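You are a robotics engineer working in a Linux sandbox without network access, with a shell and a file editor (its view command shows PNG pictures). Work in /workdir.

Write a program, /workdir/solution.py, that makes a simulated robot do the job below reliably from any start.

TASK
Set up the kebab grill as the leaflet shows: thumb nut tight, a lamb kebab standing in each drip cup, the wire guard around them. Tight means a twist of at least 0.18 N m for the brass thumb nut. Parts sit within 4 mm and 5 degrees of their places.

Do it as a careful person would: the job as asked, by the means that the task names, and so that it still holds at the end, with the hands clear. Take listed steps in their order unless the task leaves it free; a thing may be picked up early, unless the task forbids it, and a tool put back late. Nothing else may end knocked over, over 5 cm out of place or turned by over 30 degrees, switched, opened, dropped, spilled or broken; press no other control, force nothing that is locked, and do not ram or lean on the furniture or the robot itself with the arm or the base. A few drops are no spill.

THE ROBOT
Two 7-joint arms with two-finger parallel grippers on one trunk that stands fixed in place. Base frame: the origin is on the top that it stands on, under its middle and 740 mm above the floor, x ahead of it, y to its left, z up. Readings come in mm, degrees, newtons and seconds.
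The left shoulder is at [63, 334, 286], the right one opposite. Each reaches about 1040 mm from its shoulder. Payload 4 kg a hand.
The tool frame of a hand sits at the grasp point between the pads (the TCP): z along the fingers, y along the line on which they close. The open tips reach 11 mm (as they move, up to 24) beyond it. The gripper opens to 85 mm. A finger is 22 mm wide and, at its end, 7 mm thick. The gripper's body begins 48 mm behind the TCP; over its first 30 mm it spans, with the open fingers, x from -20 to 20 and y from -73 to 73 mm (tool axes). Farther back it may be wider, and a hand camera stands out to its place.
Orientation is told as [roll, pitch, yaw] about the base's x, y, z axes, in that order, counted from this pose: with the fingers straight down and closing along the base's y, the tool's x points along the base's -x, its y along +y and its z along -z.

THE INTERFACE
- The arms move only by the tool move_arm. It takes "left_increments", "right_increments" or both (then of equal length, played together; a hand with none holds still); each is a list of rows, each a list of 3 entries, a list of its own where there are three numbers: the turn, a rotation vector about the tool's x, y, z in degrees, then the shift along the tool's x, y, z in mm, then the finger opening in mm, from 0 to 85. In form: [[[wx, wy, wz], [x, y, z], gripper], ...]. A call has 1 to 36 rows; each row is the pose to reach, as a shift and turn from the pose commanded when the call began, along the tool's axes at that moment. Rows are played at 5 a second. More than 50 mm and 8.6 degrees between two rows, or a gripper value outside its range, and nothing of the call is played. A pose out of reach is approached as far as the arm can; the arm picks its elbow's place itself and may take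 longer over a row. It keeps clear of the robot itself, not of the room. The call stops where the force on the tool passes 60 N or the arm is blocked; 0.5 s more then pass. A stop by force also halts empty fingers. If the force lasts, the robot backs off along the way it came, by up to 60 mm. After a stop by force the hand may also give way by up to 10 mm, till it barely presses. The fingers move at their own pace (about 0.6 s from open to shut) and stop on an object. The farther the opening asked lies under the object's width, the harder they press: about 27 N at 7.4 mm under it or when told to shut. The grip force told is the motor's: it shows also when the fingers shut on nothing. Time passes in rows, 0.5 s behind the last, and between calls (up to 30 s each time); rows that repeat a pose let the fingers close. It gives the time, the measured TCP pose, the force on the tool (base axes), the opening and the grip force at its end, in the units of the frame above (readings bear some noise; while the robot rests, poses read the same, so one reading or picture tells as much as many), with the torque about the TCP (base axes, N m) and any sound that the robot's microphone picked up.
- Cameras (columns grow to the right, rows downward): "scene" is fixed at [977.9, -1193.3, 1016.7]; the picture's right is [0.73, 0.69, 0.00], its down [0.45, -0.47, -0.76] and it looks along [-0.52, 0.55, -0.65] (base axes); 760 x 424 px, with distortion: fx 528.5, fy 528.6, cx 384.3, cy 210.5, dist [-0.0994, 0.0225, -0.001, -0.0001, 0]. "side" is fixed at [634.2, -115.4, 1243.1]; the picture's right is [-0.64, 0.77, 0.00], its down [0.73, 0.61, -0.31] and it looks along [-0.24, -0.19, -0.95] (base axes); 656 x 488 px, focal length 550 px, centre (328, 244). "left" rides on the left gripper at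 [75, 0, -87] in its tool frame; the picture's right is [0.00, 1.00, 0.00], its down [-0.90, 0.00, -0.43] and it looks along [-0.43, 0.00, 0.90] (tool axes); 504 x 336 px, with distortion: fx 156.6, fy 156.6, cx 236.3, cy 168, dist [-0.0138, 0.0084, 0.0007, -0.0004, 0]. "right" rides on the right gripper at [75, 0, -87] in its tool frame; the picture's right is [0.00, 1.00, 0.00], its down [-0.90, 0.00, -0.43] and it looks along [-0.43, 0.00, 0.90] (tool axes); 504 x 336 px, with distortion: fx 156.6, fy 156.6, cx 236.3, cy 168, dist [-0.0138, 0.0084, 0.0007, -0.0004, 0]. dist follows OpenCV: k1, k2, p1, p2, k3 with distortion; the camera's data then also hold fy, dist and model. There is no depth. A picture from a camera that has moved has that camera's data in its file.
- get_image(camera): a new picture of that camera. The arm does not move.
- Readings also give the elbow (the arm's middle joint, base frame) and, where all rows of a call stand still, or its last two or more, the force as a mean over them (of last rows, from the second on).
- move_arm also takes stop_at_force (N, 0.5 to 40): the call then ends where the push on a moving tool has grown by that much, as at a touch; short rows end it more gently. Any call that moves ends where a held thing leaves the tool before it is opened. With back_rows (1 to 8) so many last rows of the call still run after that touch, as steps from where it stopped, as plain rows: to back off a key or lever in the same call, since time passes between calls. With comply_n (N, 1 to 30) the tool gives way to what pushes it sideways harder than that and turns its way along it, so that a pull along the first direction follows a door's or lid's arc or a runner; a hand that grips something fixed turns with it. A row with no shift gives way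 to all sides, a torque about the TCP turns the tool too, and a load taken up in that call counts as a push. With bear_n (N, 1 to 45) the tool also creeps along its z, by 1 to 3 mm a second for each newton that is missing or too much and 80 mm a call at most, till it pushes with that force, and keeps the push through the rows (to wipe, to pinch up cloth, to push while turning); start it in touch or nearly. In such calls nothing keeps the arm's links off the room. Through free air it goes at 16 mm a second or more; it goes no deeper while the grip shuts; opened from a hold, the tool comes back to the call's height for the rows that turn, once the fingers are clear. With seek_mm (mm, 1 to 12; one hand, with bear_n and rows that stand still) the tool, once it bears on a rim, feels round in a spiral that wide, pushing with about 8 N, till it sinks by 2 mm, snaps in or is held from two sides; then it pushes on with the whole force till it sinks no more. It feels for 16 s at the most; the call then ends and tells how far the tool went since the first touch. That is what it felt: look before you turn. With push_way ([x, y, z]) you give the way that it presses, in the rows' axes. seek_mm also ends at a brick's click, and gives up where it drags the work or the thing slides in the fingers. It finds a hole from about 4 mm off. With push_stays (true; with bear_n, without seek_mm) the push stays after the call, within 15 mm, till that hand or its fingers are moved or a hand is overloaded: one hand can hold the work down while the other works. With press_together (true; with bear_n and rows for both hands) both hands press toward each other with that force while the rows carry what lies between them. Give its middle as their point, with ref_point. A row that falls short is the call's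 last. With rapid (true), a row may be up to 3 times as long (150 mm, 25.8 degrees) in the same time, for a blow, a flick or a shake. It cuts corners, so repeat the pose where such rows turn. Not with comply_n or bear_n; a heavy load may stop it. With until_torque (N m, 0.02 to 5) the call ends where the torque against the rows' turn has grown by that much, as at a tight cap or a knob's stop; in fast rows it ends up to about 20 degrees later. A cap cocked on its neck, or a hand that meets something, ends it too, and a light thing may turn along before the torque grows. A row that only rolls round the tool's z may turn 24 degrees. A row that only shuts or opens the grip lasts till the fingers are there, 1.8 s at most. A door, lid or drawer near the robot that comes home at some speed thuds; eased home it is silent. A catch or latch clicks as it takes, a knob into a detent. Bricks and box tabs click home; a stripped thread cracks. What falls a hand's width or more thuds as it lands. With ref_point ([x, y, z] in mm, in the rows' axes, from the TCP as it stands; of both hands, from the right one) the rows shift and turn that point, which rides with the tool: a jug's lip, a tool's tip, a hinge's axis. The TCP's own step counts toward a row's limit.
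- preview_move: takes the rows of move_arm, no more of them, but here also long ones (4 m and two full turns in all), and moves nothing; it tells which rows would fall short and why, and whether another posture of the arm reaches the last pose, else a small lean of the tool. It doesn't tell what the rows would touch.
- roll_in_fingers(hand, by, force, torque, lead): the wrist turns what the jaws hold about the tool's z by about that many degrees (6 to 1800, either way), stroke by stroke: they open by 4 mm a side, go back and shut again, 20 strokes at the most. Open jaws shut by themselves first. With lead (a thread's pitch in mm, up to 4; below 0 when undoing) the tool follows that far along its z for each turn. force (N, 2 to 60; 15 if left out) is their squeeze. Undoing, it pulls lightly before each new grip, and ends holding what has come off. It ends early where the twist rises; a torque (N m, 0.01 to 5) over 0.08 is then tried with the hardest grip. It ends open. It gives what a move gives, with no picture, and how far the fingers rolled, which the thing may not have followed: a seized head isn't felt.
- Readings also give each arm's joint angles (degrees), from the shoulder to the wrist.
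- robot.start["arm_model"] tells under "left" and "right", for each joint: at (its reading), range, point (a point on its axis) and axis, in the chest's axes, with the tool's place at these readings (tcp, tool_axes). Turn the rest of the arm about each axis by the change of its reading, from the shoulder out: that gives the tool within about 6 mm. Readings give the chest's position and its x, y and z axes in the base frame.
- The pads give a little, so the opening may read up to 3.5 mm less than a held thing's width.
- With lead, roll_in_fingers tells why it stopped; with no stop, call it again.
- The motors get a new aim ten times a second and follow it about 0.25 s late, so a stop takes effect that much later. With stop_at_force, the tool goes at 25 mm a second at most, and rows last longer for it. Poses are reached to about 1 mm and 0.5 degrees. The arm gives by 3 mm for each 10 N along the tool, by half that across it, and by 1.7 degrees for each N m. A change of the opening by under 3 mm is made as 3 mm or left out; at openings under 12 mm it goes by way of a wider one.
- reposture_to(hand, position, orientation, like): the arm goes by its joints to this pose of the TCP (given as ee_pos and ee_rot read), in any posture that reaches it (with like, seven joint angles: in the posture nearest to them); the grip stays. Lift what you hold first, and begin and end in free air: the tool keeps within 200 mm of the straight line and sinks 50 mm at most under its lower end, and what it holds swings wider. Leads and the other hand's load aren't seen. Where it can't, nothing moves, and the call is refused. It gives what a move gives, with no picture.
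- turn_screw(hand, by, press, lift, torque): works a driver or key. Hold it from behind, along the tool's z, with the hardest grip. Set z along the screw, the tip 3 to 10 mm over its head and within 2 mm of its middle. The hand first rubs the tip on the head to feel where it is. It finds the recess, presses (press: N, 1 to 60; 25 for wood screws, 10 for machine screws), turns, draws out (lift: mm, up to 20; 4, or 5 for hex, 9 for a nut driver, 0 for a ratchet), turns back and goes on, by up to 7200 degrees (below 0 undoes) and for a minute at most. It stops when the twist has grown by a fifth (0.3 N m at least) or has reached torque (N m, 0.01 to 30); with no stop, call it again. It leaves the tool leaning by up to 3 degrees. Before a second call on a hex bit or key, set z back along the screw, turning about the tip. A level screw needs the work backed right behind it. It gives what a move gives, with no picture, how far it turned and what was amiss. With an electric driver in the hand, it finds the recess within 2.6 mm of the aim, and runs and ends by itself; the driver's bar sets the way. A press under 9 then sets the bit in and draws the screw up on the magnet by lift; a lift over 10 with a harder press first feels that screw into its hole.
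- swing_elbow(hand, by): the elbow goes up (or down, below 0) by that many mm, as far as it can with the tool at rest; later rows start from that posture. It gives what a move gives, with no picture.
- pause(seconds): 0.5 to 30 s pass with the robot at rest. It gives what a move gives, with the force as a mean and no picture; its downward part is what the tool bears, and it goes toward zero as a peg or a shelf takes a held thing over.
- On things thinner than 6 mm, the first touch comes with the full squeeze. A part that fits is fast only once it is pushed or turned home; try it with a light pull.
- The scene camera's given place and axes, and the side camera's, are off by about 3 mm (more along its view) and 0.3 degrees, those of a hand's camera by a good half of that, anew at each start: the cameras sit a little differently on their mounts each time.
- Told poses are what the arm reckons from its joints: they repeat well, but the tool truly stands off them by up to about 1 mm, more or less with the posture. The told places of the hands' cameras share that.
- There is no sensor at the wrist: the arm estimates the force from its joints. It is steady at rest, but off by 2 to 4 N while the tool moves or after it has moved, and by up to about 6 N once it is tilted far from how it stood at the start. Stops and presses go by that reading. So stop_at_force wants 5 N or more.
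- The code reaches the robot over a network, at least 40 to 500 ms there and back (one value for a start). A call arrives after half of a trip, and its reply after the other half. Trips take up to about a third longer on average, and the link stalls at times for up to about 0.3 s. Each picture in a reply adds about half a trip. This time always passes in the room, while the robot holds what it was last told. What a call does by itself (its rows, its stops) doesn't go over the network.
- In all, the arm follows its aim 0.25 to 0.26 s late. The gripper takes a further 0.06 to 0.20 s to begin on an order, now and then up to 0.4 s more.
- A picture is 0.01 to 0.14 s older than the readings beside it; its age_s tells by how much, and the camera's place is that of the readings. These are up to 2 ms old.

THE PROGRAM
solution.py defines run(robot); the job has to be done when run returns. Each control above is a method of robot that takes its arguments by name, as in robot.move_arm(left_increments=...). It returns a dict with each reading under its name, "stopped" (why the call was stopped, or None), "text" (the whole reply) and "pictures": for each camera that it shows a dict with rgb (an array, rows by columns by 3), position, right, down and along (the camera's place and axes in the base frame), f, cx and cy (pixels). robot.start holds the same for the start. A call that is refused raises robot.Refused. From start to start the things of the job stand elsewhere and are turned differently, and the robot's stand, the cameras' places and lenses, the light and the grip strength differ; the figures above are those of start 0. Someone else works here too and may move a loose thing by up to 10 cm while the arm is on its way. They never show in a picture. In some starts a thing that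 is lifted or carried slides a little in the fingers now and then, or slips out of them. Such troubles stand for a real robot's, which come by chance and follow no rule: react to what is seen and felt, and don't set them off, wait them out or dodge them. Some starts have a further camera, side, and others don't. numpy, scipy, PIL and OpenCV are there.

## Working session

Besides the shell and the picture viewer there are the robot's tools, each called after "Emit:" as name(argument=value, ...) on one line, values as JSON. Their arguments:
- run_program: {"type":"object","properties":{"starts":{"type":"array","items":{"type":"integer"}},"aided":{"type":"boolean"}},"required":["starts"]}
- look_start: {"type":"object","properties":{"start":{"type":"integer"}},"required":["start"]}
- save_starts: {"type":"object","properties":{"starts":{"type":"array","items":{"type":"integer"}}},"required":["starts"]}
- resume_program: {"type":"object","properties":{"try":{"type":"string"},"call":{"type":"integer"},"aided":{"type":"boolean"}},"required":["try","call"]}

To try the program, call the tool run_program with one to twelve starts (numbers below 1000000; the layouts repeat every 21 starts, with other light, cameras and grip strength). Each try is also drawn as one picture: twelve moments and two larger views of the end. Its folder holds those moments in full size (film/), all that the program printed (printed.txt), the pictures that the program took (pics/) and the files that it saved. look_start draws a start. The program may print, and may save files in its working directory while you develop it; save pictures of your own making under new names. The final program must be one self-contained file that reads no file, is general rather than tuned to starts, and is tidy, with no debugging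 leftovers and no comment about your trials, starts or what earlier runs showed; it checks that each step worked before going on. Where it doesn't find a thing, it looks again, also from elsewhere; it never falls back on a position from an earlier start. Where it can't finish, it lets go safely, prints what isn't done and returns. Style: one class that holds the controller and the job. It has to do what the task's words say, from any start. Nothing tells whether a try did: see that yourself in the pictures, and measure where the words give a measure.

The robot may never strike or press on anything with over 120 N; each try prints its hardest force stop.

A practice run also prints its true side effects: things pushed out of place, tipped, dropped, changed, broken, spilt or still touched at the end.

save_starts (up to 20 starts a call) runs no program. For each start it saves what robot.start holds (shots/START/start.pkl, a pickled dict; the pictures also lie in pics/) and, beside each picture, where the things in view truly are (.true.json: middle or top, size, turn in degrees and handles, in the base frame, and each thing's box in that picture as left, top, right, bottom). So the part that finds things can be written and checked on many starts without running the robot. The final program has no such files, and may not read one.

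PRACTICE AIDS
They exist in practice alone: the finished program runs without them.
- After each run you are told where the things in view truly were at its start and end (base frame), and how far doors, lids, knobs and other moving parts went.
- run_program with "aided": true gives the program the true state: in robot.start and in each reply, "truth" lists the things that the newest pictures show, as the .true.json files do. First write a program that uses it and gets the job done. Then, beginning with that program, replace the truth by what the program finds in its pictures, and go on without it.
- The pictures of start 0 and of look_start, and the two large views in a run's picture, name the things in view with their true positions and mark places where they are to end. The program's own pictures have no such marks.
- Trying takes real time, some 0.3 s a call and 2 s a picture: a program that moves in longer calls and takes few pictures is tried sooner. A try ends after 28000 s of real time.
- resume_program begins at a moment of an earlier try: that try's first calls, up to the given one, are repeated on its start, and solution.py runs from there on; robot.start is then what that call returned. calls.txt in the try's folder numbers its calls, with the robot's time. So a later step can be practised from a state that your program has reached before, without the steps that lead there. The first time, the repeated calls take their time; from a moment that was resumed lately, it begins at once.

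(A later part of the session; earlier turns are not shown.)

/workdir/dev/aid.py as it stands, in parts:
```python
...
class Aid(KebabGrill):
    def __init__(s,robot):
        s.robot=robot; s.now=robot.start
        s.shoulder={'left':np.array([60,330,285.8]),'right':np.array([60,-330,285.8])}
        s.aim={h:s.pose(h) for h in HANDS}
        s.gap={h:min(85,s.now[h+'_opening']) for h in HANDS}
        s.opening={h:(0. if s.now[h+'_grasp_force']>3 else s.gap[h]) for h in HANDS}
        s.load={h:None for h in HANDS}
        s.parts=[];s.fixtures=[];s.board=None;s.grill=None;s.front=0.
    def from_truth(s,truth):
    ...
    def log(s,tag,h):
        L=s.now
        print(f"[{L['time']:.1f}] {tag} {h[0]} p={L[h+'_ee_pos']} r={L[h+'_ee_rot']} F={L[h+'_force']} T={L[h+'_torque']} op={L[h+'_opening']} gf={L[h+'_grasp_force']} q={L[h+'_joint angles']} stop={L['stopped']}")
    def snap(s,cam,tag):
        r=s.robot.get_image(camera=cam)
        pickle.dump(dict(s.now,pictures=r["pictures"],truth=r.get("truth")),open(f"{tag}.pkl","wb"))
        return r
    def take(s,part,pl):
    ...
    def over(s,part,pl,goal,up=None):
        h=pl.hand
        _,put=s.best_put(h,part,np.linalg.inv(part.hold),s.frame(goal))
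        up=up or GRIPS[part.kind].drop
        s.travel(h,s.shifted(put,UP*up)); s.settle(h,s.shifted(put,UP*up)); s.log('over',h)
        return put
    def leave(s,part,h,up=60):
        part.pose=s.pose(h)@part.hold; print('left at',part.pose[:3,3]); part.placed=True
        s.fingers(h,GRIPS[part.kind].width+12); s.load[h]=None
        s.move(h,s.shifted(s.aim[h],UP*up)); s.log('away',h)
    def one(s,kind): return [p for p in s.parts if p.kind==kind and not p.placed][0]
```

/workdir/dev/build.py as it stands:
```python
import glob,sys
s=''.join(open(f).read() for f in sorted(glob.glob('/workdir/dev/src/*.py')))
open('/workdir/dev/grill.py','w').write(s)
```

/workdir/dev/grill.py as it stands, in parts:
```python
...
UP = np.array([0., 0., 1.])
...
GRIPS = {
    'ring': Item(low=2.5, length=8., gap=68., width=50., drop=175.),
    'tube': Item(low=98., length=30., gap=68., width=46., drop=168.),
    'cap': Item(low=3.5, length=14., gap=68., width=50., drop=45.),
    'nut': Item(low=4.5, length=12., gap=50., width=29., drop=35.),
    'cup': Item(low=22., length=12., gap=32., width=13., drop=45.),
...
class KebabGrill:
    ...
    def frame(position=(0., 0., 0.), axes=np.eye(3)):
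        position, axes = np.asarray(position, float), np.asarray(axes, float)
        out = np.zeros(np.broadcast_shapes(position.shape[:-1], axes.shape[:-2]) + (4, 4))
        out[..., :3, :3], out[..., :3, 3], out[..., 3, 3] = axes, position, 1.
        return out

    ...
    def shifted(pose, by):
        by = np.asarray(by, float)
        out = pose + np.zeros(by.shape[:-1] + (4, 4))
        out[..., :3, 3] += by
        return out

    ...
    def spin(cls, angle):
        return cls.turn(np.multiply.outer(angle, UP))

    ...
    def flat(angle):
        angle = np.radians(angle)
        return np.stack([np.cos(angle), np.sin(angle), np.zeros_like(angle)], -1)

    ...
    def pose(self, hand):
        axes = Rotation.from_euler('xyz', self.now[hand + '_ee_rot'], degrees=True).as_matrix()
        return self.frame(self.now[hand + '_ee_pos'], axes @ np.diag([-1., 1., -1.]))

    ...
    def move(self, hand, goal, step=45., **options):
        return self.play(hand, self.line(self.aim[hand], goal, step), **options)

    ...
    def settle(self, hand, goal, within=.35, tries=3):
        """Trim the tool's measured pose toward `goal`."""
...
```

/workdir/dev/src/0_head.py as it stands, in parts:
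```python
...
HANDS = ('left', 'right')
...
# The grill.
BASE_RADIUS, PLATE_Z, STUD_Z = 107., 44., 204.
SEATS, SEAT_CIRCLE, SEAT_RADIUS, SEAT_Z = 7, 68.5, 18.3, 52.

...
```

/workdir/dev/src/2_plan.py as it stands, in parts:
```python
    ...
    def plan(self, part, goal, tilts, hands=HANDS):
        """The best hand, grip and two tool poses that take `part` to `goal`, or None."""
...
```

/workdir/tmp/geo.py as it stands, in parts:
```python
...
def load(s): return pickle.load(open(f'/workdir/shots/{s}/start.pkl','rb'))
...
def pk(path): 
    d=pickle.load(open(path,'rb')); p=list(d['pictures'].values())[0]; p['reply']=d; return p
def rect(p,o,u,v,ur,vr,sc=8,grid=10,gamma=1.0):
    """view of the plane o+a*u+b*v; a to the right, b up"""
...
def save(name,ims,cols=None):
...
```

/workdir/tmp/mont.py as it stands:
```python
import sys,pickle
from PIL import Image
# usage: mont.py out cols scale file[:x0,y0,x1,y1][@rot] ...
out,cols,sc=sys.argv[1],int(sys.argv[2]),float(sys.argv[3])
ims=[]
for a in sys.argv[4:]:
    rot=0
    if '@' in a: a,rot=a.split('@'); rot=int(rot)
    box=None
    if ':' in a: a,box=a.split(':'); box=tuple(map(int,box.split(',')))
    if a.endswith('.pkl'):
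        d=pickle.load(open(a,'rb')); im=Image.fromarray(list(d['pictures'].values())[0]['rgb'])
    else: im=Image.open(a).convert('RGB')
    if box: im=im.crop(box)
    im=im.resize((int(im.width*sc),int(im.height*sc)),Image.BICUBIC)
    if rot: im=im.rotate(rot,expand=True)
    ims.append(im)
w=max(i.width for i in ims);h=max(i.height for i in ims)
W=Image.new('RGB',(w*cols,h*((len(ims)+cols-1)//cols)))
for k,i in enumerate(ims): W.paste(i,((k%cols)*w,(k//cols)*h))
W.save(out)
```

Emit:
run_program(starts=[1], aided=true)

```text
start 1: the program ran to its end; ended at 95 s after 55 calls; force stops 0; side effects: grill cap is still touched; picture: runs/009_start1/film.png
truly, at the start (base frame, mm): orange grill base middle [295.0, -300.0, 102.0], turned 90.0 degrees; ceramic ring middle [194.0, -484.0, 9.0], turned -20.0 degrees; glass tube middle [186.0, -611.0, 65.0], turned 93.0 degrees; tube cap middle [282.0, -503.0, 17.0], turned 93.0 degrees; drip cup middle [400.0, -792.0, 17.0], turned 35.0 degrees; lamb kebab middle [433.0, -129.0, 100.0], turned 90.0 degrees; drip cup middle [463.0, -644.0, 27.0], turned -145.0 degrees; lamb kebab middle [373.0, -132.0, 100.0], turned 140.0 degrees; drip cup middle [425.0, -553.0, 27.0], turned 90.0 degrees; lamb kebab middle [313.0, -129.0, 100.0], turned -170.0 degrees; drip cup middle [487.0, -486.0, 18.0], turned 163.0 degrees; lamb kebab middle [257.0, -133.0, 100.0], turned -120.0 degrees; drip cup middle [296.0, -703.0, 27.0], turned 84.0 degrees; lamb kebab middle [407.0, -81.0, 100.0], turned -70.0 degrees; drip cup middle [246.0, -794.0, 17.0], turned -96.0 degrees; lamb kebab middle [347.0, -77.0, 100.0], turned -20.0 degrees
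truly, at the end (base frame, mm): orange grill base middle [295.0, -300.0, 102.0], turned 90.0 degrees; ceramic ring middle [295.0, -300.0, 57.0], turned -70.0 degrees; glass tube middle [289.0, -296.0, 129.0], turned -49.0 degrees; tube cap middle [295.0, -301.0, 202.0], turned 93.0 degrees; drip cup middle [400.0, -792.0, 17.0], turned 35.0 degrees; lamb kebab middle [433.0, -129.0, 100.0], turned 90.0 degrees; drip cup middle [463.0, -644.0, 27.0], turned -145.0 degrees; lamb kebab middle [373.0, -132.0, 100.0], turned 140.0 degrees; drip cup middle [425.0, -553.0, 27.0], turned 90.0 degrees; lamb kebab middle [313.0, -129.0, 100.0], turned -170.0 degrees; drip cup middle [487.0, -486.0, 18.0], turned 163.0 degrees; lamb kebab middle [257.0, -133.0, 100.0], turned -120.0 degrees; drip cup middle [296.0, -703.0, 27.0], turned 84.0 degrees; lamb kebab middle [407.0, -81.0, 100.0], turned -70.0 degrees; drip cup middle [246.0, -794.0, 17.0], turned -96.0 degrees; lamb kebab middle [347.0, -77.0, 100.0], turned -20.0 degrees
] down r p=[185.6, -610.6, 119.5] r=[-0.1, 0.2, -140.0] F=[0.0, 1.1, 0.0] T=[-0.14, -0.07, -0.07] op=68.0 gf=0.0 q=[-68.5, 17.8, -2.7, 127.3, 1.1, 35.1, 105.0] stop=None
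[58.1] shut r p=[185.7, -610.8, 119.6] r=[0.0, 0.2, -140.0] F=[-0.2, 0.6, 0.2] T=[-0.08, -0.12, -0.07] op=45.2 gf=26.4 q=[-68.5, 17.7, -2.7, 127.3, 1.1, 35.0, 105.0] stop=None
[59.3] up r p=[185.4, -611.0, 194.9] r=[0.0, 0.2, -140.0] F=[0.6, -0.5, -3.3] T=[0.11, 0.18, -0.07] op=45.2 gf=26.7 q=[-68.9, 8.7, -2.9, 120.2, 0.3, 51.1, 105.8] stop=None
[64.2] over r p=[295.1, -299.7, 341.4] r=[0.0, 0.1, 80.4] F=[-1.2, 0.8, -1.2] T=[-0.15, -0.21, 0.28] op=45.2 gf=26.2 q=[-47.5, -13.4, -40.9, 108.0, -8.7, 82.2, -91.1] stop=None
[71.4] tube 15 r p=[294.9, -300.0, 188.8] r=[-0.1, 0.1, 80.0] F=[0.2, 1.9, -2.0] T=[-0.31, 0.01, 0.19] op=45.2 gf=26.5 q=[-43.8, 2.3, -51.5, 130.1, 2.5, 48.4, -109.4] stop=None
[73.3] tube down r p=[294.4, -300.0, 184.9] r=[0.0, 0.0, 79.9] F=[-0.2, 1.6, 0.7] T=[-0.21, 0.01, 0.33] op=45.2 gf=26.7 q=[-43.4, 3.0, -51.4, 130.6, 3.2, 47.5, -110.2] stop=stopped in row 4 (right hand): the force on the tool changed by as much as was asked; the commanded pose now lies on the row's line, as far along as the tool got
left at [ 294.46 -299.69   65.3 ]
[75.9] away r p=[295.0, -299.8, 264.5] r=[-0.2, 0.0, 79.9] F=[-2.3, 1.1, -1.4] T=[-0.11, -0.42, 0.04] op=57.6 gf=0.0 q=[-46.3, -8.9, -45.1, 120.1, -6.8, 66.2, -95.8] stop=None
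15
[84.2] down r p=[284.9, -505.5, 36.5] r=[0.1, -15.0, 140.3] F=[-1.1, 1.7, 2.1] T=[-0.15, -0.31, -0.1] op=68.9 gf=0.0 q=[-62.2, 41.6, -33.7, 121.0, 30.2, 42.6, -32.9] stop=None
[85.7] shut r p=[285.0, -505.6, 36.5] r=[0.1, -14.9, 140.3] F=[-0.9, 1.7, 2.4] T=[-0.12, -0.27, -0.1] op=49.6 gf=27.3 q=[-62.3, 41.6, -33.7, 121.0, 30.2, 42.6, -32.9] stop=None
[86.8] up r p=[284.4, -505.3, 111.4] r=[0.1, -14.9, 140.3] F=[-1.0, 1.5, -2.7] T=[-0.09, -0.11, -0.03] op=49.6 gf=26.9 q=[-68.4, 32.4, -41.6, 117.7, 22.4, 54.6, -26.8] stop=None
[91.6] over r p=[297.8, -302.6, 239.7] r=[0.4, -14.8, 140.2] F=[1.5, 0.5, -0.4] T=[0.1, 0.09, 0.14] op=49.6 gf=27.1 q=[-54.8, 10.2, -57.2, 116.0, -1.1, 69.7, -42.0] stop=None
[95.0] cap down r p=[298.3, -302.2, 221.3] r=[0.4, -14.8, 140.2] F=[-1.0, 2.0, 0.4] T=[-0.09, -0.32, 0.03] op=49.6 gf=27.2 q=[-52.6, 12.6, -56.1, 118.2, 0.6, 65.9, -43.9] stop=stopped in row 12 (right hand): the force on the tool changed by as much as was asked; the commanded pose now lies on the row's line, as far along as the tool got
cap foot [ 295.17 -299.83  194.79]
```

```bash
cd /workdir; head -18 runs/009_start1/printed.txt | cut -c1-260; r=runs/009_start1; python tmp/mont.py tmp/a.png 3 1.1 $r/ring_held.pkl $r/ring_over.pkl $r/ring_down.pkl $r/tube_held.pkl $r/tube_over.pkl $r/tube_15.pkl $r/tube_done.pkl $r/cap_held.pkl $r/cap_over.pkl; cat $r/calls.txt | cut -c1-100 | sed -n 1,30p
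```

```text
[('ring', array([ 194. , -484. ,    0.5])), ('tube', array([ 186., -611.,    0.])), ('cap', array([ 282., -503.,   10.])), ('cup', array([ 400., -792.,    0.])), ('kebab', array([ 433., -129.,   10.])), ('cup', array([ 463., -644.,   10.])), ('kebab', array([ 
[17.1] down r p=[200.2, -484.7, 26.8] r=[-0.2, -40.0, -179.7] F=[-1.5, 1.1, 1.8] T=[-0.23, -0.29, -0.08] op=68.0 gf=0.0 q=[-28.4, 47.5, -5.1, 120.9, 23.9, 52.2, 2.3] stop=None
[19.0] shut r p=[200.1, -484.5, 27.0] r=[-0.2, -39.9, -179.7] F=[-1.7, 1.1, 1.7] T=[-0.25, -0.26, -0.07] op=52.0 gf=27.0 q=[-28.4, 47.4, -5.1, 121.0, 23.9, 52.2, 2.2] stop=None
[20.1] up r p=[199.2, -484.2, 101.6] r=[-0.2, -39.9, -179.7] F=[0.6, 0.9, -1.6] T=[0.03, 0.02, 0.1] op=52.0 gf=26.5 q=[-29.8, 36.2, -6.9, 120.5, 20.7, 63.3, 7.0] stop=None
[29.1] over r p=[298.4, -304.0, 245.0] r=[-0.3, -39.9, 130.2] F=[0.1, 0.9, -0.5] T=[-0.14, 0.21, 0.06] op=52.0 gf=26.9 q=[-26.3, 20.4, -9.2, 109.1, -17.6, 85.6, -26.2] stop=None
[31.6] ring 140 r p=[298.6, -304.0, 210.2] r=[-0.3, -40.0, 130.2] F=[-1.6, 2.0, 0.6] T=[-0.34, -0.29, 0.13] op=52.0 gf=25.9 q=[-25.9, 23.9, -8.9, 111.9, -17.5, 79.5, -24.5] stop=None
[33.5] ring 110 r p=[298.4, -304.3, 180.5] r=[-0.3, -40.0, 130.2] F=[-1.4, 1.1, 0.7] T=[-0.23, -0.26, 0.02] op=52.0 gf=27.0 q=[-25.7, 27.2, -8.6, 114.0, -17.5, 74.5, -22.9] stop=None
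[36.2] ring 60 r p=[298.3, -304.3, 130.3] r=[-0.3, -40.0, 130.2] F=[1.6, -0.4, 2.0] T=[-0.09, -0.16, -0.01] op=52.0 gf=26.6 q=[-25.2, 33.4, -8.1, 116.6, -17.7, 65.9, -20.3] stop=None
[38.8] ring 15 r p=[298.7, -304.3, 85.0] r=[-0.3, -40.0, 130.2] F=[1.5, 1.8, 1.4] T=[-0.47, -0.03, 0.19] op=52.0 gf=27.1 q=[-24.9, 39.7, -7.8, 117.9, -18.1, 58.8, -18.0] stop=None
[41.1] ring down r p=[299.3, -304.5, 75.2] r=[-0.3, -39.9, 130.3] F=[-1.1, 1.1, 3.2] T=[-0.36, -0.28, -0.05] op=52.0 gf=26.3 q=[-24.9, 41.1, -7.7, 118.0, -18.3, 57.3, -17.4] stop=stopped in row 8 (right hand): the force on the tool changed by as much as was as
left at [ 295.45 -299.77   48.7 ]
[44.6] away r p=[299.0, -304.5, 255.4] r=[-0.4, -39.5, 130.2] F=[-1.5, 1.0, -0.7] T=[-0.31, -0.21, 0.08] op=62.1 gf=0.0 q=[-25.1, 19.1, -7.5, 108.2, -17.9, 87.3, -26.2] stop=None
[56.4] down r p=[185.6, -610.6, 119.5] r=[-0.1, 0.2, -140.0] F=[0.0, 1.1, 0.0] T=[-0.14, -0.07, -0.07] op=68.0 gf=0.0 q=[-68.5, 17.8, -2.7, 127.3, 1.1, 35.1, 105.0] stop=None
[58.1] shut r p=[185.7, -610.8, 119.6] r=[0.0, 0.2, -140.0] F=[-0.2, 0.6, 0.2] T=[-0.08, -0.12, -0.07] op=45.2 gf=26.4 q=[-68.5, 17.7, -2.7, 127.3, 1.1, 35.0, 105.0] stop=None
[59.3] up r p=[185.4, -611.0, 194.9] r=[0.0, 0.2, -140.0] F=[0.6, -0.5, -3.3] T=[0.11, 0.18, -0.07] op=45.2 gf=26.7 q=[-68.9, 8.7, -2.9, 120.2, 0.3, 51.1, 105.8] stop=None
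[64.2] over r p=[295.1, -299.7, 341.4] r=[0.0, 0.1, 80.4] F=[-1.2, 0.8, -1.2] T=[-0.15, -0.21, 0.28] op=45.2 gf=26.2 q=[-47.5, -13.4, -40.9, 108.0, -8.7, 82.2, -91.1] stop=None
[71.4] tube 15 r p=[294.9, -300.0, 188.8] r=[-0.1, 0.1, 80.0] F=[0.2, 1.9, -2.0] T=[-0.31, 0.01, 0.19] op=45.2 gf=26.5 q=[-43.8, 2.3, -51.5, 130.1, 2.5, 48.4, -109.4] stop=None
[73.3] tube down r p=[294.4, -300.0, 184.9] r=[0.0, 0.0, 79.9] F=[-0.2, 1.6, 0.7] T=[-0.21, 0.01, 0.33] op=45.2 gf=26.7 q=[-43.4, 3.0, -51.4, 130.6, 3.2, 47.5, -110.2] stop=stopped in row 4 (right hand): the force on the tool changed by as much as was asked; t
1 5.0 s move_arm
2 5.9 s move_arm
3 10.8 s move_arm
4 13.3 s move_arm
5 14.4 s move_arm
6 15.4 s move_arm
7 17.1 s move_arm
8 19.0 s move_arm
9 20.1 s move_arm
10 20.4 s get_image
11 25.3 s move_arm
12 26.4 s move_arm
13 27.3 s move_arm
14 28.2 s move_arm
15 29.1 s move_arm
16 29.4 s get_image
17 31.6 s move_arm
18 33.5 s move_arm
19 36.2 s move_arm
20 38.8 s move_arm
21 41.1 s move_arm
22 41.4 s get_image
23 43.1 s move_arm
24 44.6 s move_arm
25 49.4 s move_arm
26 50.7 s move_arm
27 51.8 s move_arm
28 52.7 s move_arm
29 53.7 s move_arm
30 54.6 s move_arm
```

View /workdir/tmp/a.png

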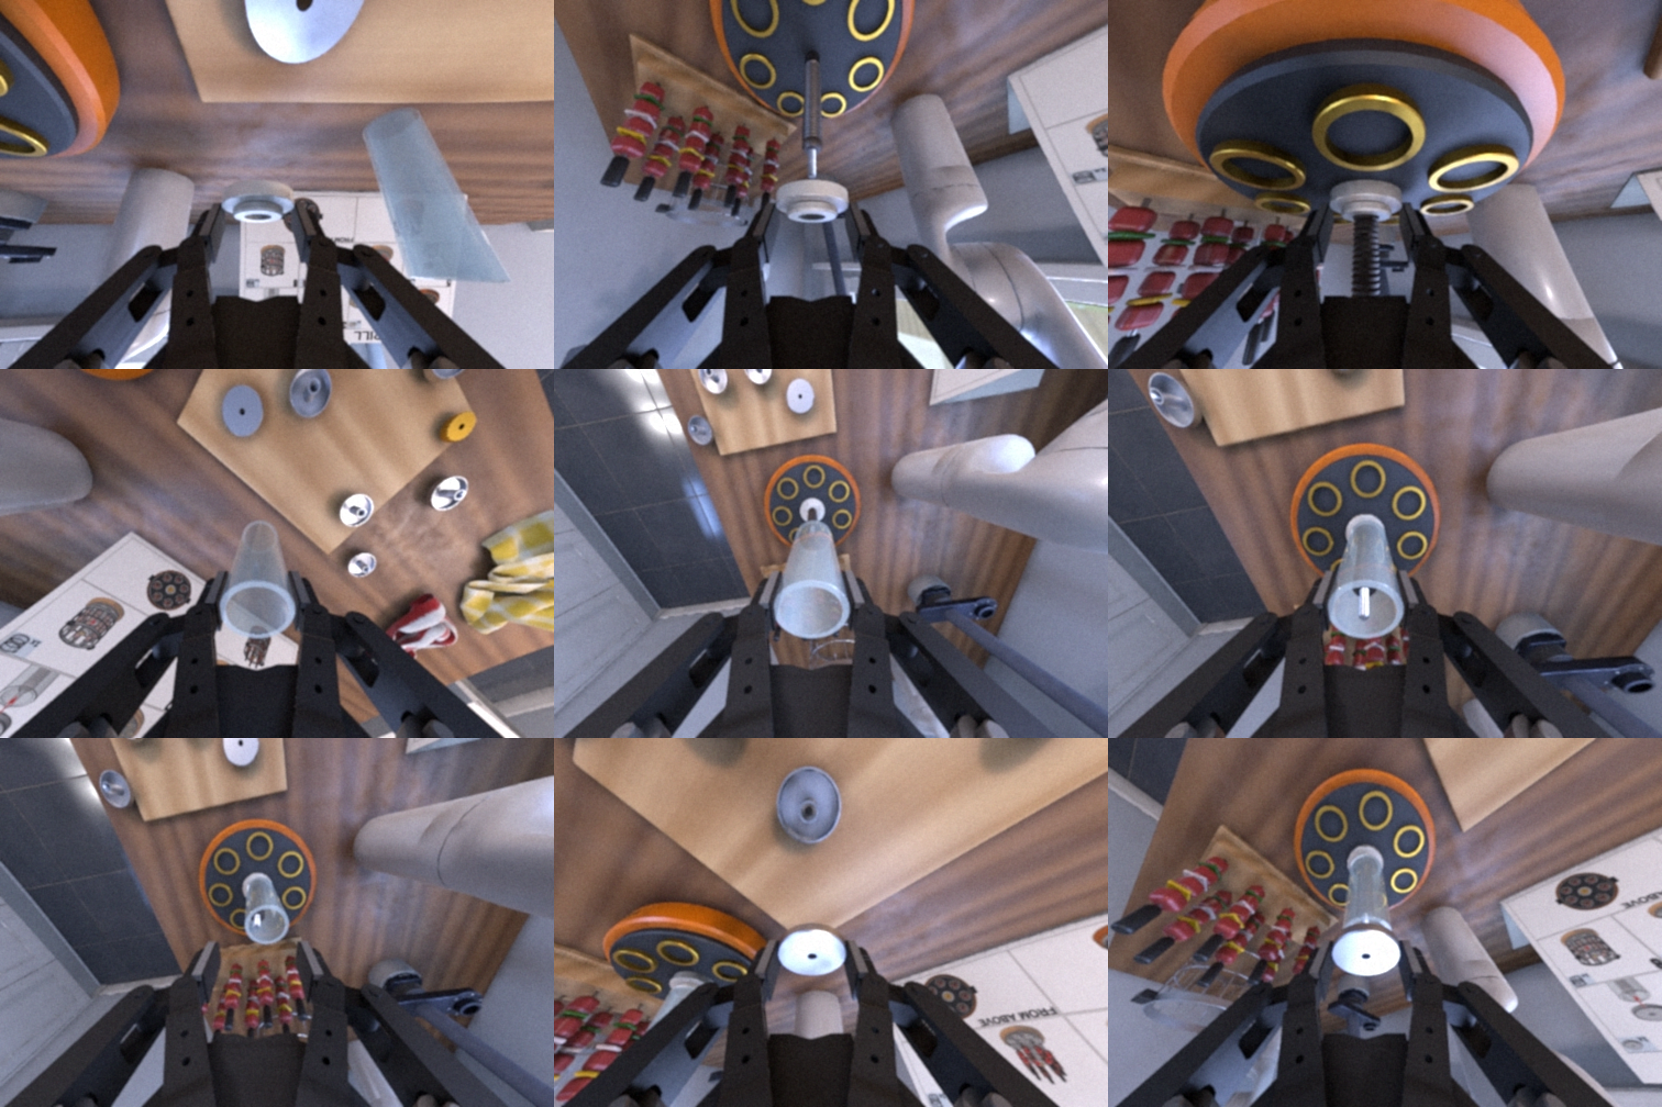

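```bash
cd /workdir; python - <<'E'
import sys; sys.path.insert(0,'tmp')
from geo import *
r='runs/009_start1/'
p=pk(r+'tube_held.pkl'); c=np.array(p['reply']['right_ee_pos']); u=p['right']; v=np.cross([0,0,1],u)
a=rect(p,[c[0],c[1],c[2]+10.4],u,v,(-35,35),(-35,35),8,5)
a2=rect(p,[c[0],c[1],c[2]+10.4-130],u,v,(-35,35),(-35,35),8,5)
p=pk(r+'tube_15.pkl'); c=np.array(p['reply']['right_ee_pos']); u=p['right']; v=np.cross([0,0,1],u)
b=rect(p,[c[0],c[1],c[2]+10.4-130],u,v,(-35,35),(-35,35),8,5)
p=pk(r+'ring_over.pkl'); u=p['right']; v=np.cross([0,0,1],u)
d=rect(p,[295,-300,200],u,[0,0,1],(-35,35),(-50,20),8,5)
p=pk(r+'ring_down.pkl'); u=p['right']; v=np.cross([0,0,1],u)
e=rect(p,[295,-300,54],u,v,(-35,35),(35,105),8,5)
f=rect(p,[295,-300,48],u,v,(-35,35),(45,115),8,5)
save('tmp/a.png',[a,a2,b,d,e,f],3)
E
```

```text
(no output)
```

View /workdir/tmp/a.png

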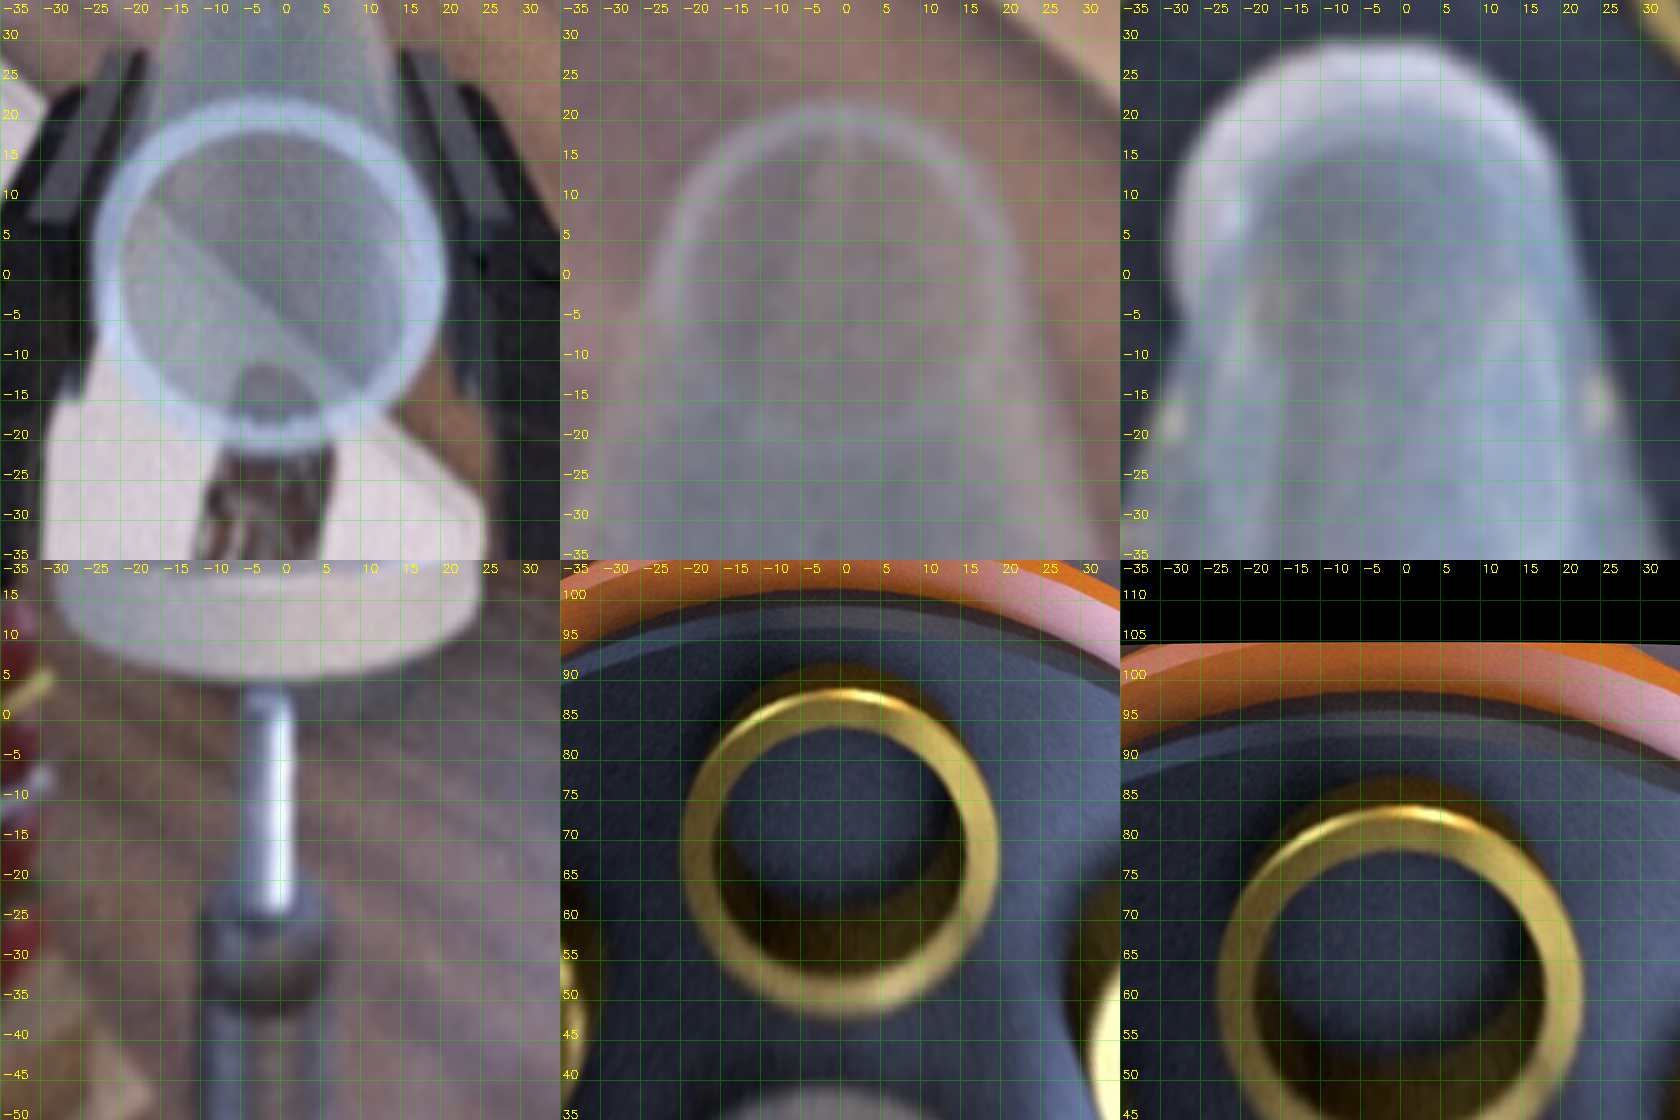

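```bash
cd /workdir/dev/src; sed -i 's/BASE_RADIUS, PLATE_Z, STUD_Z = 107., 44., 204./BASE_RADIUS, PLATE_Z, STUD_Z = 107., 48., 204./; s/SEATS, SEAT_CIRCLE, SEAT_RADIUS, SEAT_Z = 7, 68.5, 18.3, 52./SEATS, SEAT_CIRCLE, SEAT_RADIUS, SEAT_Z = 7, 68.5, 18., 54./' 0_head.py
cat > 3_vision.py <<'E'
    # ---------------------------------------------------------------- pictures

    def view_of(self, picture, camera):
        """A picture with its lens, its place and, for a hand's camera, the tool's pose."""
        axes = np.array([picture['right'], picture['down'], picture['along']], float).T
        left, _, right = np.linalg.svd(axes)
        view = Item(camera=camera, rgb=np.asarray(picture['rgb'], np.float32),
                    told=self.frame(picture['position'], left @ right),
                    focal=np.array([picture['f'], picture.get('fy', picture['f'])]),
                    centre=np.array([picture['cx'], picture['cy']]), dist=np.array(picture.get('dist', [0.] * 5), float))
        view.pose = view.told @ self.mount.get(camera, np.eye(4))
        if camera in HANDS:
            view.tool, view.gap = self.pose(camera), self.now[camera + '_opening']
        return view

    @staticmethod
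    def lens(view, local):
        """Pixels of points given in the camera's frame; those out of its field land far outside."""
        depth = np.maximum(local[..., 2], 1e-3)
        x, y = np.clip(local[..., 0] / depth, -2.5, 2.5), np.clip(local[..., 1] / depth, -2.5, 2.5)
        k1, k2, p1, p2, k3 = view.dist
        square = x * x + y * y
        scale = 1 + square * (k1 + square * (k2 + square * k3))
        bent = np.stack([x * scale + 2 * p1 * x * y + p2 * (square + 2 * x * x),
                         y * scale + 2 * p2 * x * y + p1 * (square + 2 * y * y)], -1)
        field = 1.3 * np.sum((np.array(view.rgb.shape[1::-1]) / 2 / view.focal) ** 2)
        return np.where((square < field)[..., None], bent * view.focal + view.centre, -99.)

    @classmethod
    def project(cls, view, points):
        return cls.lens(view, (points - view.pose[:3, 3]) @ view.pose[:3, :3])

    @staticmethod
    def on_level(view, pixels, height):
        """Where the rays of the pixels meet a level plane."""
        matrix = np.diag([*view.focal, 1.])
        matrix[:2, 2] = view.centre
        plain = cv2.undistortPoints(np.asarray(pixels, float).reshape(-1, 1, 2), matrix, view.dist)[:, 0]
        rays = np.c_[plain, np.ones(len(plain))] @ view.pose[:3, :3].T
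        return view.pose[:3, 3] + rays * (height - view.pose[2, 3]) / np.minimum(rays[:, 2:], -1e-3)

    @staticmethod
    def sample(image, pixels):
        """The image between its pixels; 0 outside."""
        spots = pixels.reshape(-1, 2).astype(np.float32)
        grid = np.zeros((-(-len(spots) // 512), 512, 2), np.float32)
        grid.reshape(-1, 2)[:len(spots)] = spots
        values = cv2.remap(image, grid, None, cv2.INTER_LINEAR)
        return values.reshape((-1,) + image.shape[2:])[:len(spots)].reshape(pixels.shape[:-1] + image.shape[2:])

    @staticmethod
    def blur(image, sigma):
        return cv2.GaussianBlur(image, (0, 0), sigma)

    @staticmethod
    def climb(score, start, spread, rounds=14, count=120):
        """Maximise a function of many trial vectors at once by narrowing random trials."""
        chance = np.random.default_rng(0)
        middle, spread = np.array(start, float), np.diag(np.square(np.array(spread, float)))
        best, top = middle, -np.inf
        for _ in range(rounds):
            trials = chance.multivariate_normal(middle, spread, count, method='eigh')
            trials[0], trials[1] = middle, best
            values = score(trials)
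            elite = trials[np.argsort(values)[-count // 8:]]
            best, top = elite[-1], values.max()
            spread = .3 * spread + .7 * (elite - middle).T @ (elite - middle) / len(elite)
            middle = elite.mean(axis=0)
        return best, top

E
cd /workdir; python dev/build.py; cat > tmp/v.py <<'E'
import sys,pickle,glob,json
sys.path.insert(0,'/workdir/dev'); sys.path.insert(0,'/workdir/tmp')
from aid import *
import geo
A=Aid.__new__(Aid); A.mount={}
def V(path):
    d=pickle.load(open(path,'rb')); A.now=d; c,p=list(d['pictures'].items())[0]
    v=A.view_of(p,c); v.raw=p; v.truth=d.get('truth'); return v
E
cat > tmp/t5.py <<'E'
from v import *
def brass(v):
    c=v.rgb; y=((c[...,0]+c[...,1])/2-c[...,2]); y=np.minimum(y,2*(c[...,1]-c[...,2]))
    return A.blur(y,.7)
ring=A.flat(np.arange(0,360,10.))
for n in 'ring_over ring_down tube_over tube_15 tube_done cap_over'.split():
    v=V(f'runs/009_start1/{n}.pkl'); y=brass(v)
    def sc(t):
        c=np.c_[t[:,:2],np.full(len(t),54.)][:,None]+68.5*A.flat(t[:,2:3]+np.arange(7)*360/7)
        val=A.sample(y,A.project(v,c[:,:,None]+18*ring))
        return np.minimum(val,80).mean(axis=(1,2))
    b,s=A.climb(sc,[295,-300,0],[2,2,2])
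    u=v.tool[:3,:3].T@np.array([b[0]-295,b[1]+300,0])
    print(n,b,s,'in tool',u, A.now['right_joint angles'])
E
cd tmp; sed -i "s#runs/#../runs/#" t5.py; python t5.py
```

```text
ring_over [ 296.82 -298.34   -0.04] 43.884308 in tool [-0.07 -2.46  0.07] [-26.3, 20.4, -9.2, 109.1, -17.6, 85.6, -26.2]
ring_down [ 297.77 -299.93    0.28] 21.413157 in tool [ 1.33 -2.17 -1.1 ] [-24.9, 41.1, -7.7, 118.0, -18.3, 57.3, -17.4]
tube_over [ 299.47 -300.95    0.09] 23.01339 in tool [ 0.19 -4.57  0.  ] [-47.5, -13.4, -40.9, 108.0, -8.7, 82.2, -91.1]
tube_15 [ 298.56 -300.64    0.12] 32.305416 in tool [ 0.02 -3.61  0.01] [-43.8, 2.3, -51.5, 130.1, 2.5, 48.4, -109.4]
tube_done [ 298.93 -300.73    0.01] 28.491377 in tool [ 0.03 -3.99  0.01] [-46.3, -8.9, -45.1, 120.1, -6.8, 66.2, -95.8]
cap_over [ 297.59 -298.32   -0.  ] 46.44412 in tool [ 0.89 -2.95 -0.25] [-54.8, 10.2, -57.2, 116.0, -1.1, 69.7, -42.0]
```

```bash
cd /workdir; cat >> dev/aid.py <<'E'
    def peck(s,h,put,offs,up,down,force=6):
        out=[]
        for o in offs:
            P=s.shifted(put,[o[0],o[1],up])
            s.move(h,P); s.settle(h,P,.3)
            p0=s.pose(h)[:3,3]
            s.move(h,s.shifted(s.aim[h],-UP*(up+down)),step=2.5,stop_at_force=force)
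            p=s.pose(h)[:3,3]
            print('peck',o,'from',p0-put[:3,3],'to',p-put[:3,3],'F',s.now[h+'_force'],'op',s.now[h+'_opening'],(s.now['stopped'] or '')[:20])
            s.move(h,s.shifted(s.aim[h],UP*(put[2,3]+up-p[2])))
E
cat > solution.py <<'E'
import sys,json
def run(robot):
    sys.path.insert(0,'/workdir/dev')
    from aid import Aid,np,UP,GRIPS,Item
    a=Aid(robot)
    import pickle
    tr={}
    for c in ('scene','side','left','right'):
        for t in json.load(open(f'/workdir/shots/1/pics/000_{c}.true.json'))['things']: tr[(t['name'],tuple(t['centre']))]=t
    a.from_truth(tr.values()); G=a.grill
    a.parts.append(Item(kind='nut',pose=a.frame([443,-722.2,10]),placed=False))
    a.parts.append(Item(kind='guard',pose=a.frame([283,189,0],a.spin(-13)),placed=False))
    p=a.one('ring'); p.pose=a.frame(G+UP*48); p.placed=True
    G=G+[2.2,-.3,0]
    p=a.one('tube'); pl=a.plan(p,a.frame(G+UP*58),[0]); h=pl.hand
    a.take(p,pl); a.snap(h,'tube_held')
    put=a.over(p,pl,G+UP*58)
    a.move(h,a.shifted(put,UP*15),stop_at_force=10); a.log('tube 15',h);a.snap(h,'tube_15')
    a.peck(h,put,[(0,0),(1,0),(2,0),(3,0),(-1,0),(-2,0),(-3,0),(0,1),(0,2),(0,3),(0,-1),(0,-2),(0,-3),(0,0)],12,4)
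    a.snap(h,'tube_after')
    a.move(h,a.shifted(a.aim[h],-UP*20),step=2,stop_at_force=7); a.log('tube down',h)
    a.leave(p,h,80); a.snap(h,'tube_done')
    p=a.one('cap'); pl=a.plan(p,a.frame(G+UP*182),[0]); h=pl.hand; print(pl.tilt)
    a.take(p,pl); a.snap(h,'cap_held')
    put=a.over(p,pl,G+UP*182,35); a.snap(h,'cap_over')
    a.peck(h,put,[(0,0),(1,0),(2,0),(3,0),(-1,0),(-2,0),(-3,0),(0,1),(0,2),(0,3),(0,-1),(0,-2),(0,-3),(0,0)],27,4)
    a.snap(h,'cap_after')
E
sed -i 's/s.parts=\[\];s.fixtures/s.mount={};s.parts=[];s.fixtures/' dev/aid.py
```

```text
(no output)
```

Emit:
resume_program(try="009_start1", call=24, aided=true)

```text
start 1: the program crashed; ended at 150 s after 82 calls; force stops 0; side effects: none; picture: runs/010_start1/film.png
truly, at the start (base frame, mm): orange grill base middle [295.0, -300.0, 102.0], turned 90.0 degrees; ceramic ring middle [194.0, -484.0, 9.0], turned -20.0 degrees; glass tube middle [186.0, -611.0, 65.0], turned 93.0 degrees; tube cap middle [282.0, -503.0, 17.0], turned 93.0 degrees; drip cup middle [400.0, -792.0, 17.0], turned 35.0 degrees; lamb kebab middle [433.0, -129.0, 100.0], turned 90.0 degrees; drip cup middle [463.0, -644.0, 27.0], turned -145.0 degrees; lamb kebab middle [373.0, -132.0, 100.0], turned 140.0 degrees; drip cup middle [425.0, -553.0, 27.0], turned 90.0 degrees; lamb kebab middle [313.0, -129.0, 100.0], turned -170.0 degrees; drip cup middle [487.0, -486.0, 18.0], turned 163.0 degrees; lamb kebab middle [257.0, -133.0, 100.0], turned -120.0 degrees; drip cup middle [296.0, -703.0, 27.0], turned 84.0 degrees; lamb kebab middle [407.0, -81.0, 100.0], turned -70.0 degrees; drip cup middle [246.0, -794.0, 17.0], turned -96.0 degrees; lamb kebab middle [347.0, -77.0, 100.0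], turned -20.0 degrees
truly, at the end (base frame, mm): orange grill base middle [295.0, -300.0, 102.0], turned 90.0 degrees; ceramic ring middle [294.0, -300.0, 57.0], turned -67.0 degrees; glass tube middle [293.0, -301.0, 123.0], turned 32.0 degrees; tube cap middle [282.0, -503.0, 17.0], turned 93.0 degrees; drip cup middle [400.0, -792.0, 17.0], turned 35.0 degrees; lamb kebab middle [433.0, -129.0, 100.0], turned 90.0 degrees; drip cup middle [463.0, -644.0, 27.0], turned -145.0 degrees; lamb kebab middle [373.0, -132.0, 100.0], turned 140.0 degrees; drip cup middle [425.0, -553.0, 27.0], turned 90.0 degrees; lamb kebab middle [313.0, -129.0, 100.0], turned -170.0 degrees; drip cup middle [487.0, -486.0, 18.0], turned 163.0 degrees; lamb kebab middle [257.0, -133.0, 100.0], turned -120.0 degrees; drip cup middle [296.0, -703.0, 27.0], turned 84.0 degrees; lamb kebab middle [407.0, -81.0, 100.0], turned -70.0 degrees; drip cup middle [246.0, -794.0, 17.0], turned -96.0 degrees; lamb kebab middle [347.0, -77.0, 100.0], turned -20.0 degrees
  0.2 ] F [-1.1, -0.4, 1.2] op 45.2 stopped in row 7 (ri
peck (1, 0) from [ 0.84  0.13 11.9 ] to [0.54 0.03 0.2 ] F [-1.4, 2.0, 2.0] op 45.2 stopped in row 7 (ri
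peck (2, 0) from [ 1.74 -0.77 12.5 ] to [ 1.64 -0.47  0.3 ] F [-0.6, 1.3, 0.5] op 45.2 stopped in row 7 (ri
peck (3, 0) from [ 2.84 -0.17 11.3 ] to [2.94 0.23 0.3 ] F [0.3, 1.1, 2.6] op 45.2 stopped in row 7 (ri
peck (-1, 0) from [-1.46 -0.07 12.4 ] to [-0.86  0.53  7.5 ] F [0.1, 0.5, 0.9] op 45.2 stopped in row 4 (ri
peck (-2, 0) from [-1.96 -0.27 11.5 ] to [-2.16 -0.57  7.5 ] F [-2.7, 1.0, -0.6] op 45.2 stopped in row 4 (ri
peck (-3, 0) from [-2.36 -0.47 12.1 ] to [-3.06 -0.87  7.3 ] F [-1.5, 0.4, 0.6] op 45.2 stopped in row 4 (ri
peck (0, 1) from [-0.26  0.63 12.  ] to [0.04 1.23 0.3 ] F [-1.8, 0.5, 1.5] op 45.2 stopped in row 7 (ri
peck (0, 2) from [ 0.64  2.23 12.2 ] to [0.24 1.73 0.4 ] F [-0.6, 0.3, 1.0] op 45.2 stopped in row 7 (ri
peck (0, 3) from [-0.56  2.83 12.7 ] to [-0.56  3.03  0.2 ] F [-1.0, 0.8, -1.2] op 45.2 stopped in row 7 (ri
peck (0, -1) from [-0.06  0.23 11.6 ] to [0.14 0.23 0.4 ] F [-1.5, 0.0, 1.5] op 45.2 stopped in row 7 (ri
peck (0, -2) from [ 0.24 -1.97 11.4 ] to [-0.26 -2.27  6.9 ] F [-1.5, 1.2, 0.5] op 45.2 stopped in row 4 (ri
peck (0, -3) from [ 0.04 -3.27 11.6 ] to [-0.06 -2.77  7.1 ] F [-2.3, 2.0, 1.0] op 45.2 stopped in row 4 (ri
peck (0, 0) from [ 0.14 -0.17 11.8 ] to [ 0.24 -0.17  0.3 ] F [0.5, 0.7, 0.3] op 45.2 stopped in row 7 (ri
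[146.5] tube down r p=[297.2, -301.0, 178.3] r=[-0.1, -0.5, 160.2] F=[-1.0, 1.0, 0.7] T=[-0.07, -0.18, 0.08] op=45.2 gf=26.5 q=[-40.7, 5.0, -49.2, 130.8, 4.8, 46.5, -31.6] stop=stopped in row 8 (right hand): the force on the tool changed by as much as was asked; the commanded pose now lies on the row's line, as far along as the tool got
left at [ 296.11 -300.38   58.41]
[149.1] away r p=[296.9, -300.9, 258.5] r=[-0.1, -0.3, 160.2] F=[-2.7, 1.4, -3.1] T=[-0.13, -0.31, -0.01] op=58.5 gf=0.0 q=[-44.7, -7.2, -44.6, 120.5, -5.8, 65.0, -17.0] stop=None
Traceback (most recent call last):
  File "solution.py", line 23, in run
    p=a.one('cap'); pl=a.plan(p,a.frame(G+UP*182),[0]); h=pl.hand; print(pl.tilt)
                                                          ^^^^^^^
AttributeError: 'NoneType' object has no attribute 'hand'
```

```bash
cd /workdir; cat >> dev/aid.py <<'E'
    def start1(s,placed=()):
        import json
        tr={}
        for c in ('scene','side','left','right'):
            for t in json.load(open(f'/workdir/shots/1/pics/000_{c}.true.json'))['things']: tr[(t['name'],tuple(t['centre']))]=t
        s.from_truth(tr.values())
        s.parts.append(Item(kind='nut',pose=s.frame([443,-722.2,10]),placed=False))
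        s.parts.append(Item(kind='guard',pose=s.frame([283,189,0],s.spin(-13)),placed=False))
        for k in placed:
            p=s.one(k); p.pose=s.frame(s.grill+UP*dict(ring=48,tube=58,cap=182,nut=196)[k]); p.placed=True
E
cat > solution.py <<'E'
import sys,json
def run(robot):
    sys.path.insert(0,'/workdir/dev')
    from aid import Aid,np,UP,GRIPS,Item
    a=Aid(robot); a.start1(['ring','tube']); G=a.grill+[1.5,0,0]
    p=a.one('cap'); pl=a.plan(p,a.frame(G+UP*182),[15]); h=pl.hand; print(pl.tilt)
    a.take(p,pl); a.snap(h,'cap_held')
    put=a.over(p,pl,G+UP*182,35); a.snap(h,'cap_over')
    a.peck(h,put,[(0,0),(1,0),(2,0),(3,0),(-1,0),(-2,0),(-3,0),(0,1),(0,2),(0,3),(0,-1),(0,-2),(0,-3),(0,0)],27,4)
    a.snap(h,'cap_after')
    a.move(h,a.shifted(a.aim[h],-UP*35),step=2,stop_at_force=7); a.log('cap down',h)
    a.leave(p,h,60); a.snap(h,'cap_done')
    p=a.one('nut'); pl=a.plan(p,a.frame(G+UP*196),[0]); h=pl.hand
    a.take(p,pl); a.snap(h,'nut_held')
    put=a.over(p,pl,G+UP*196,25); a.snap(h,'nut_over')
    a.peck(h,put,[(0,0),(1,0),(2,0),(3,0),(-1,0),(-2,0),(-3,0),(0,1),(0,2),(0,3),(0,-1),(0,-2),(0,-3),(0,0)],13,2,5)
    a.snap(h,'nut_after')
E
```

```text
(no output)
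```

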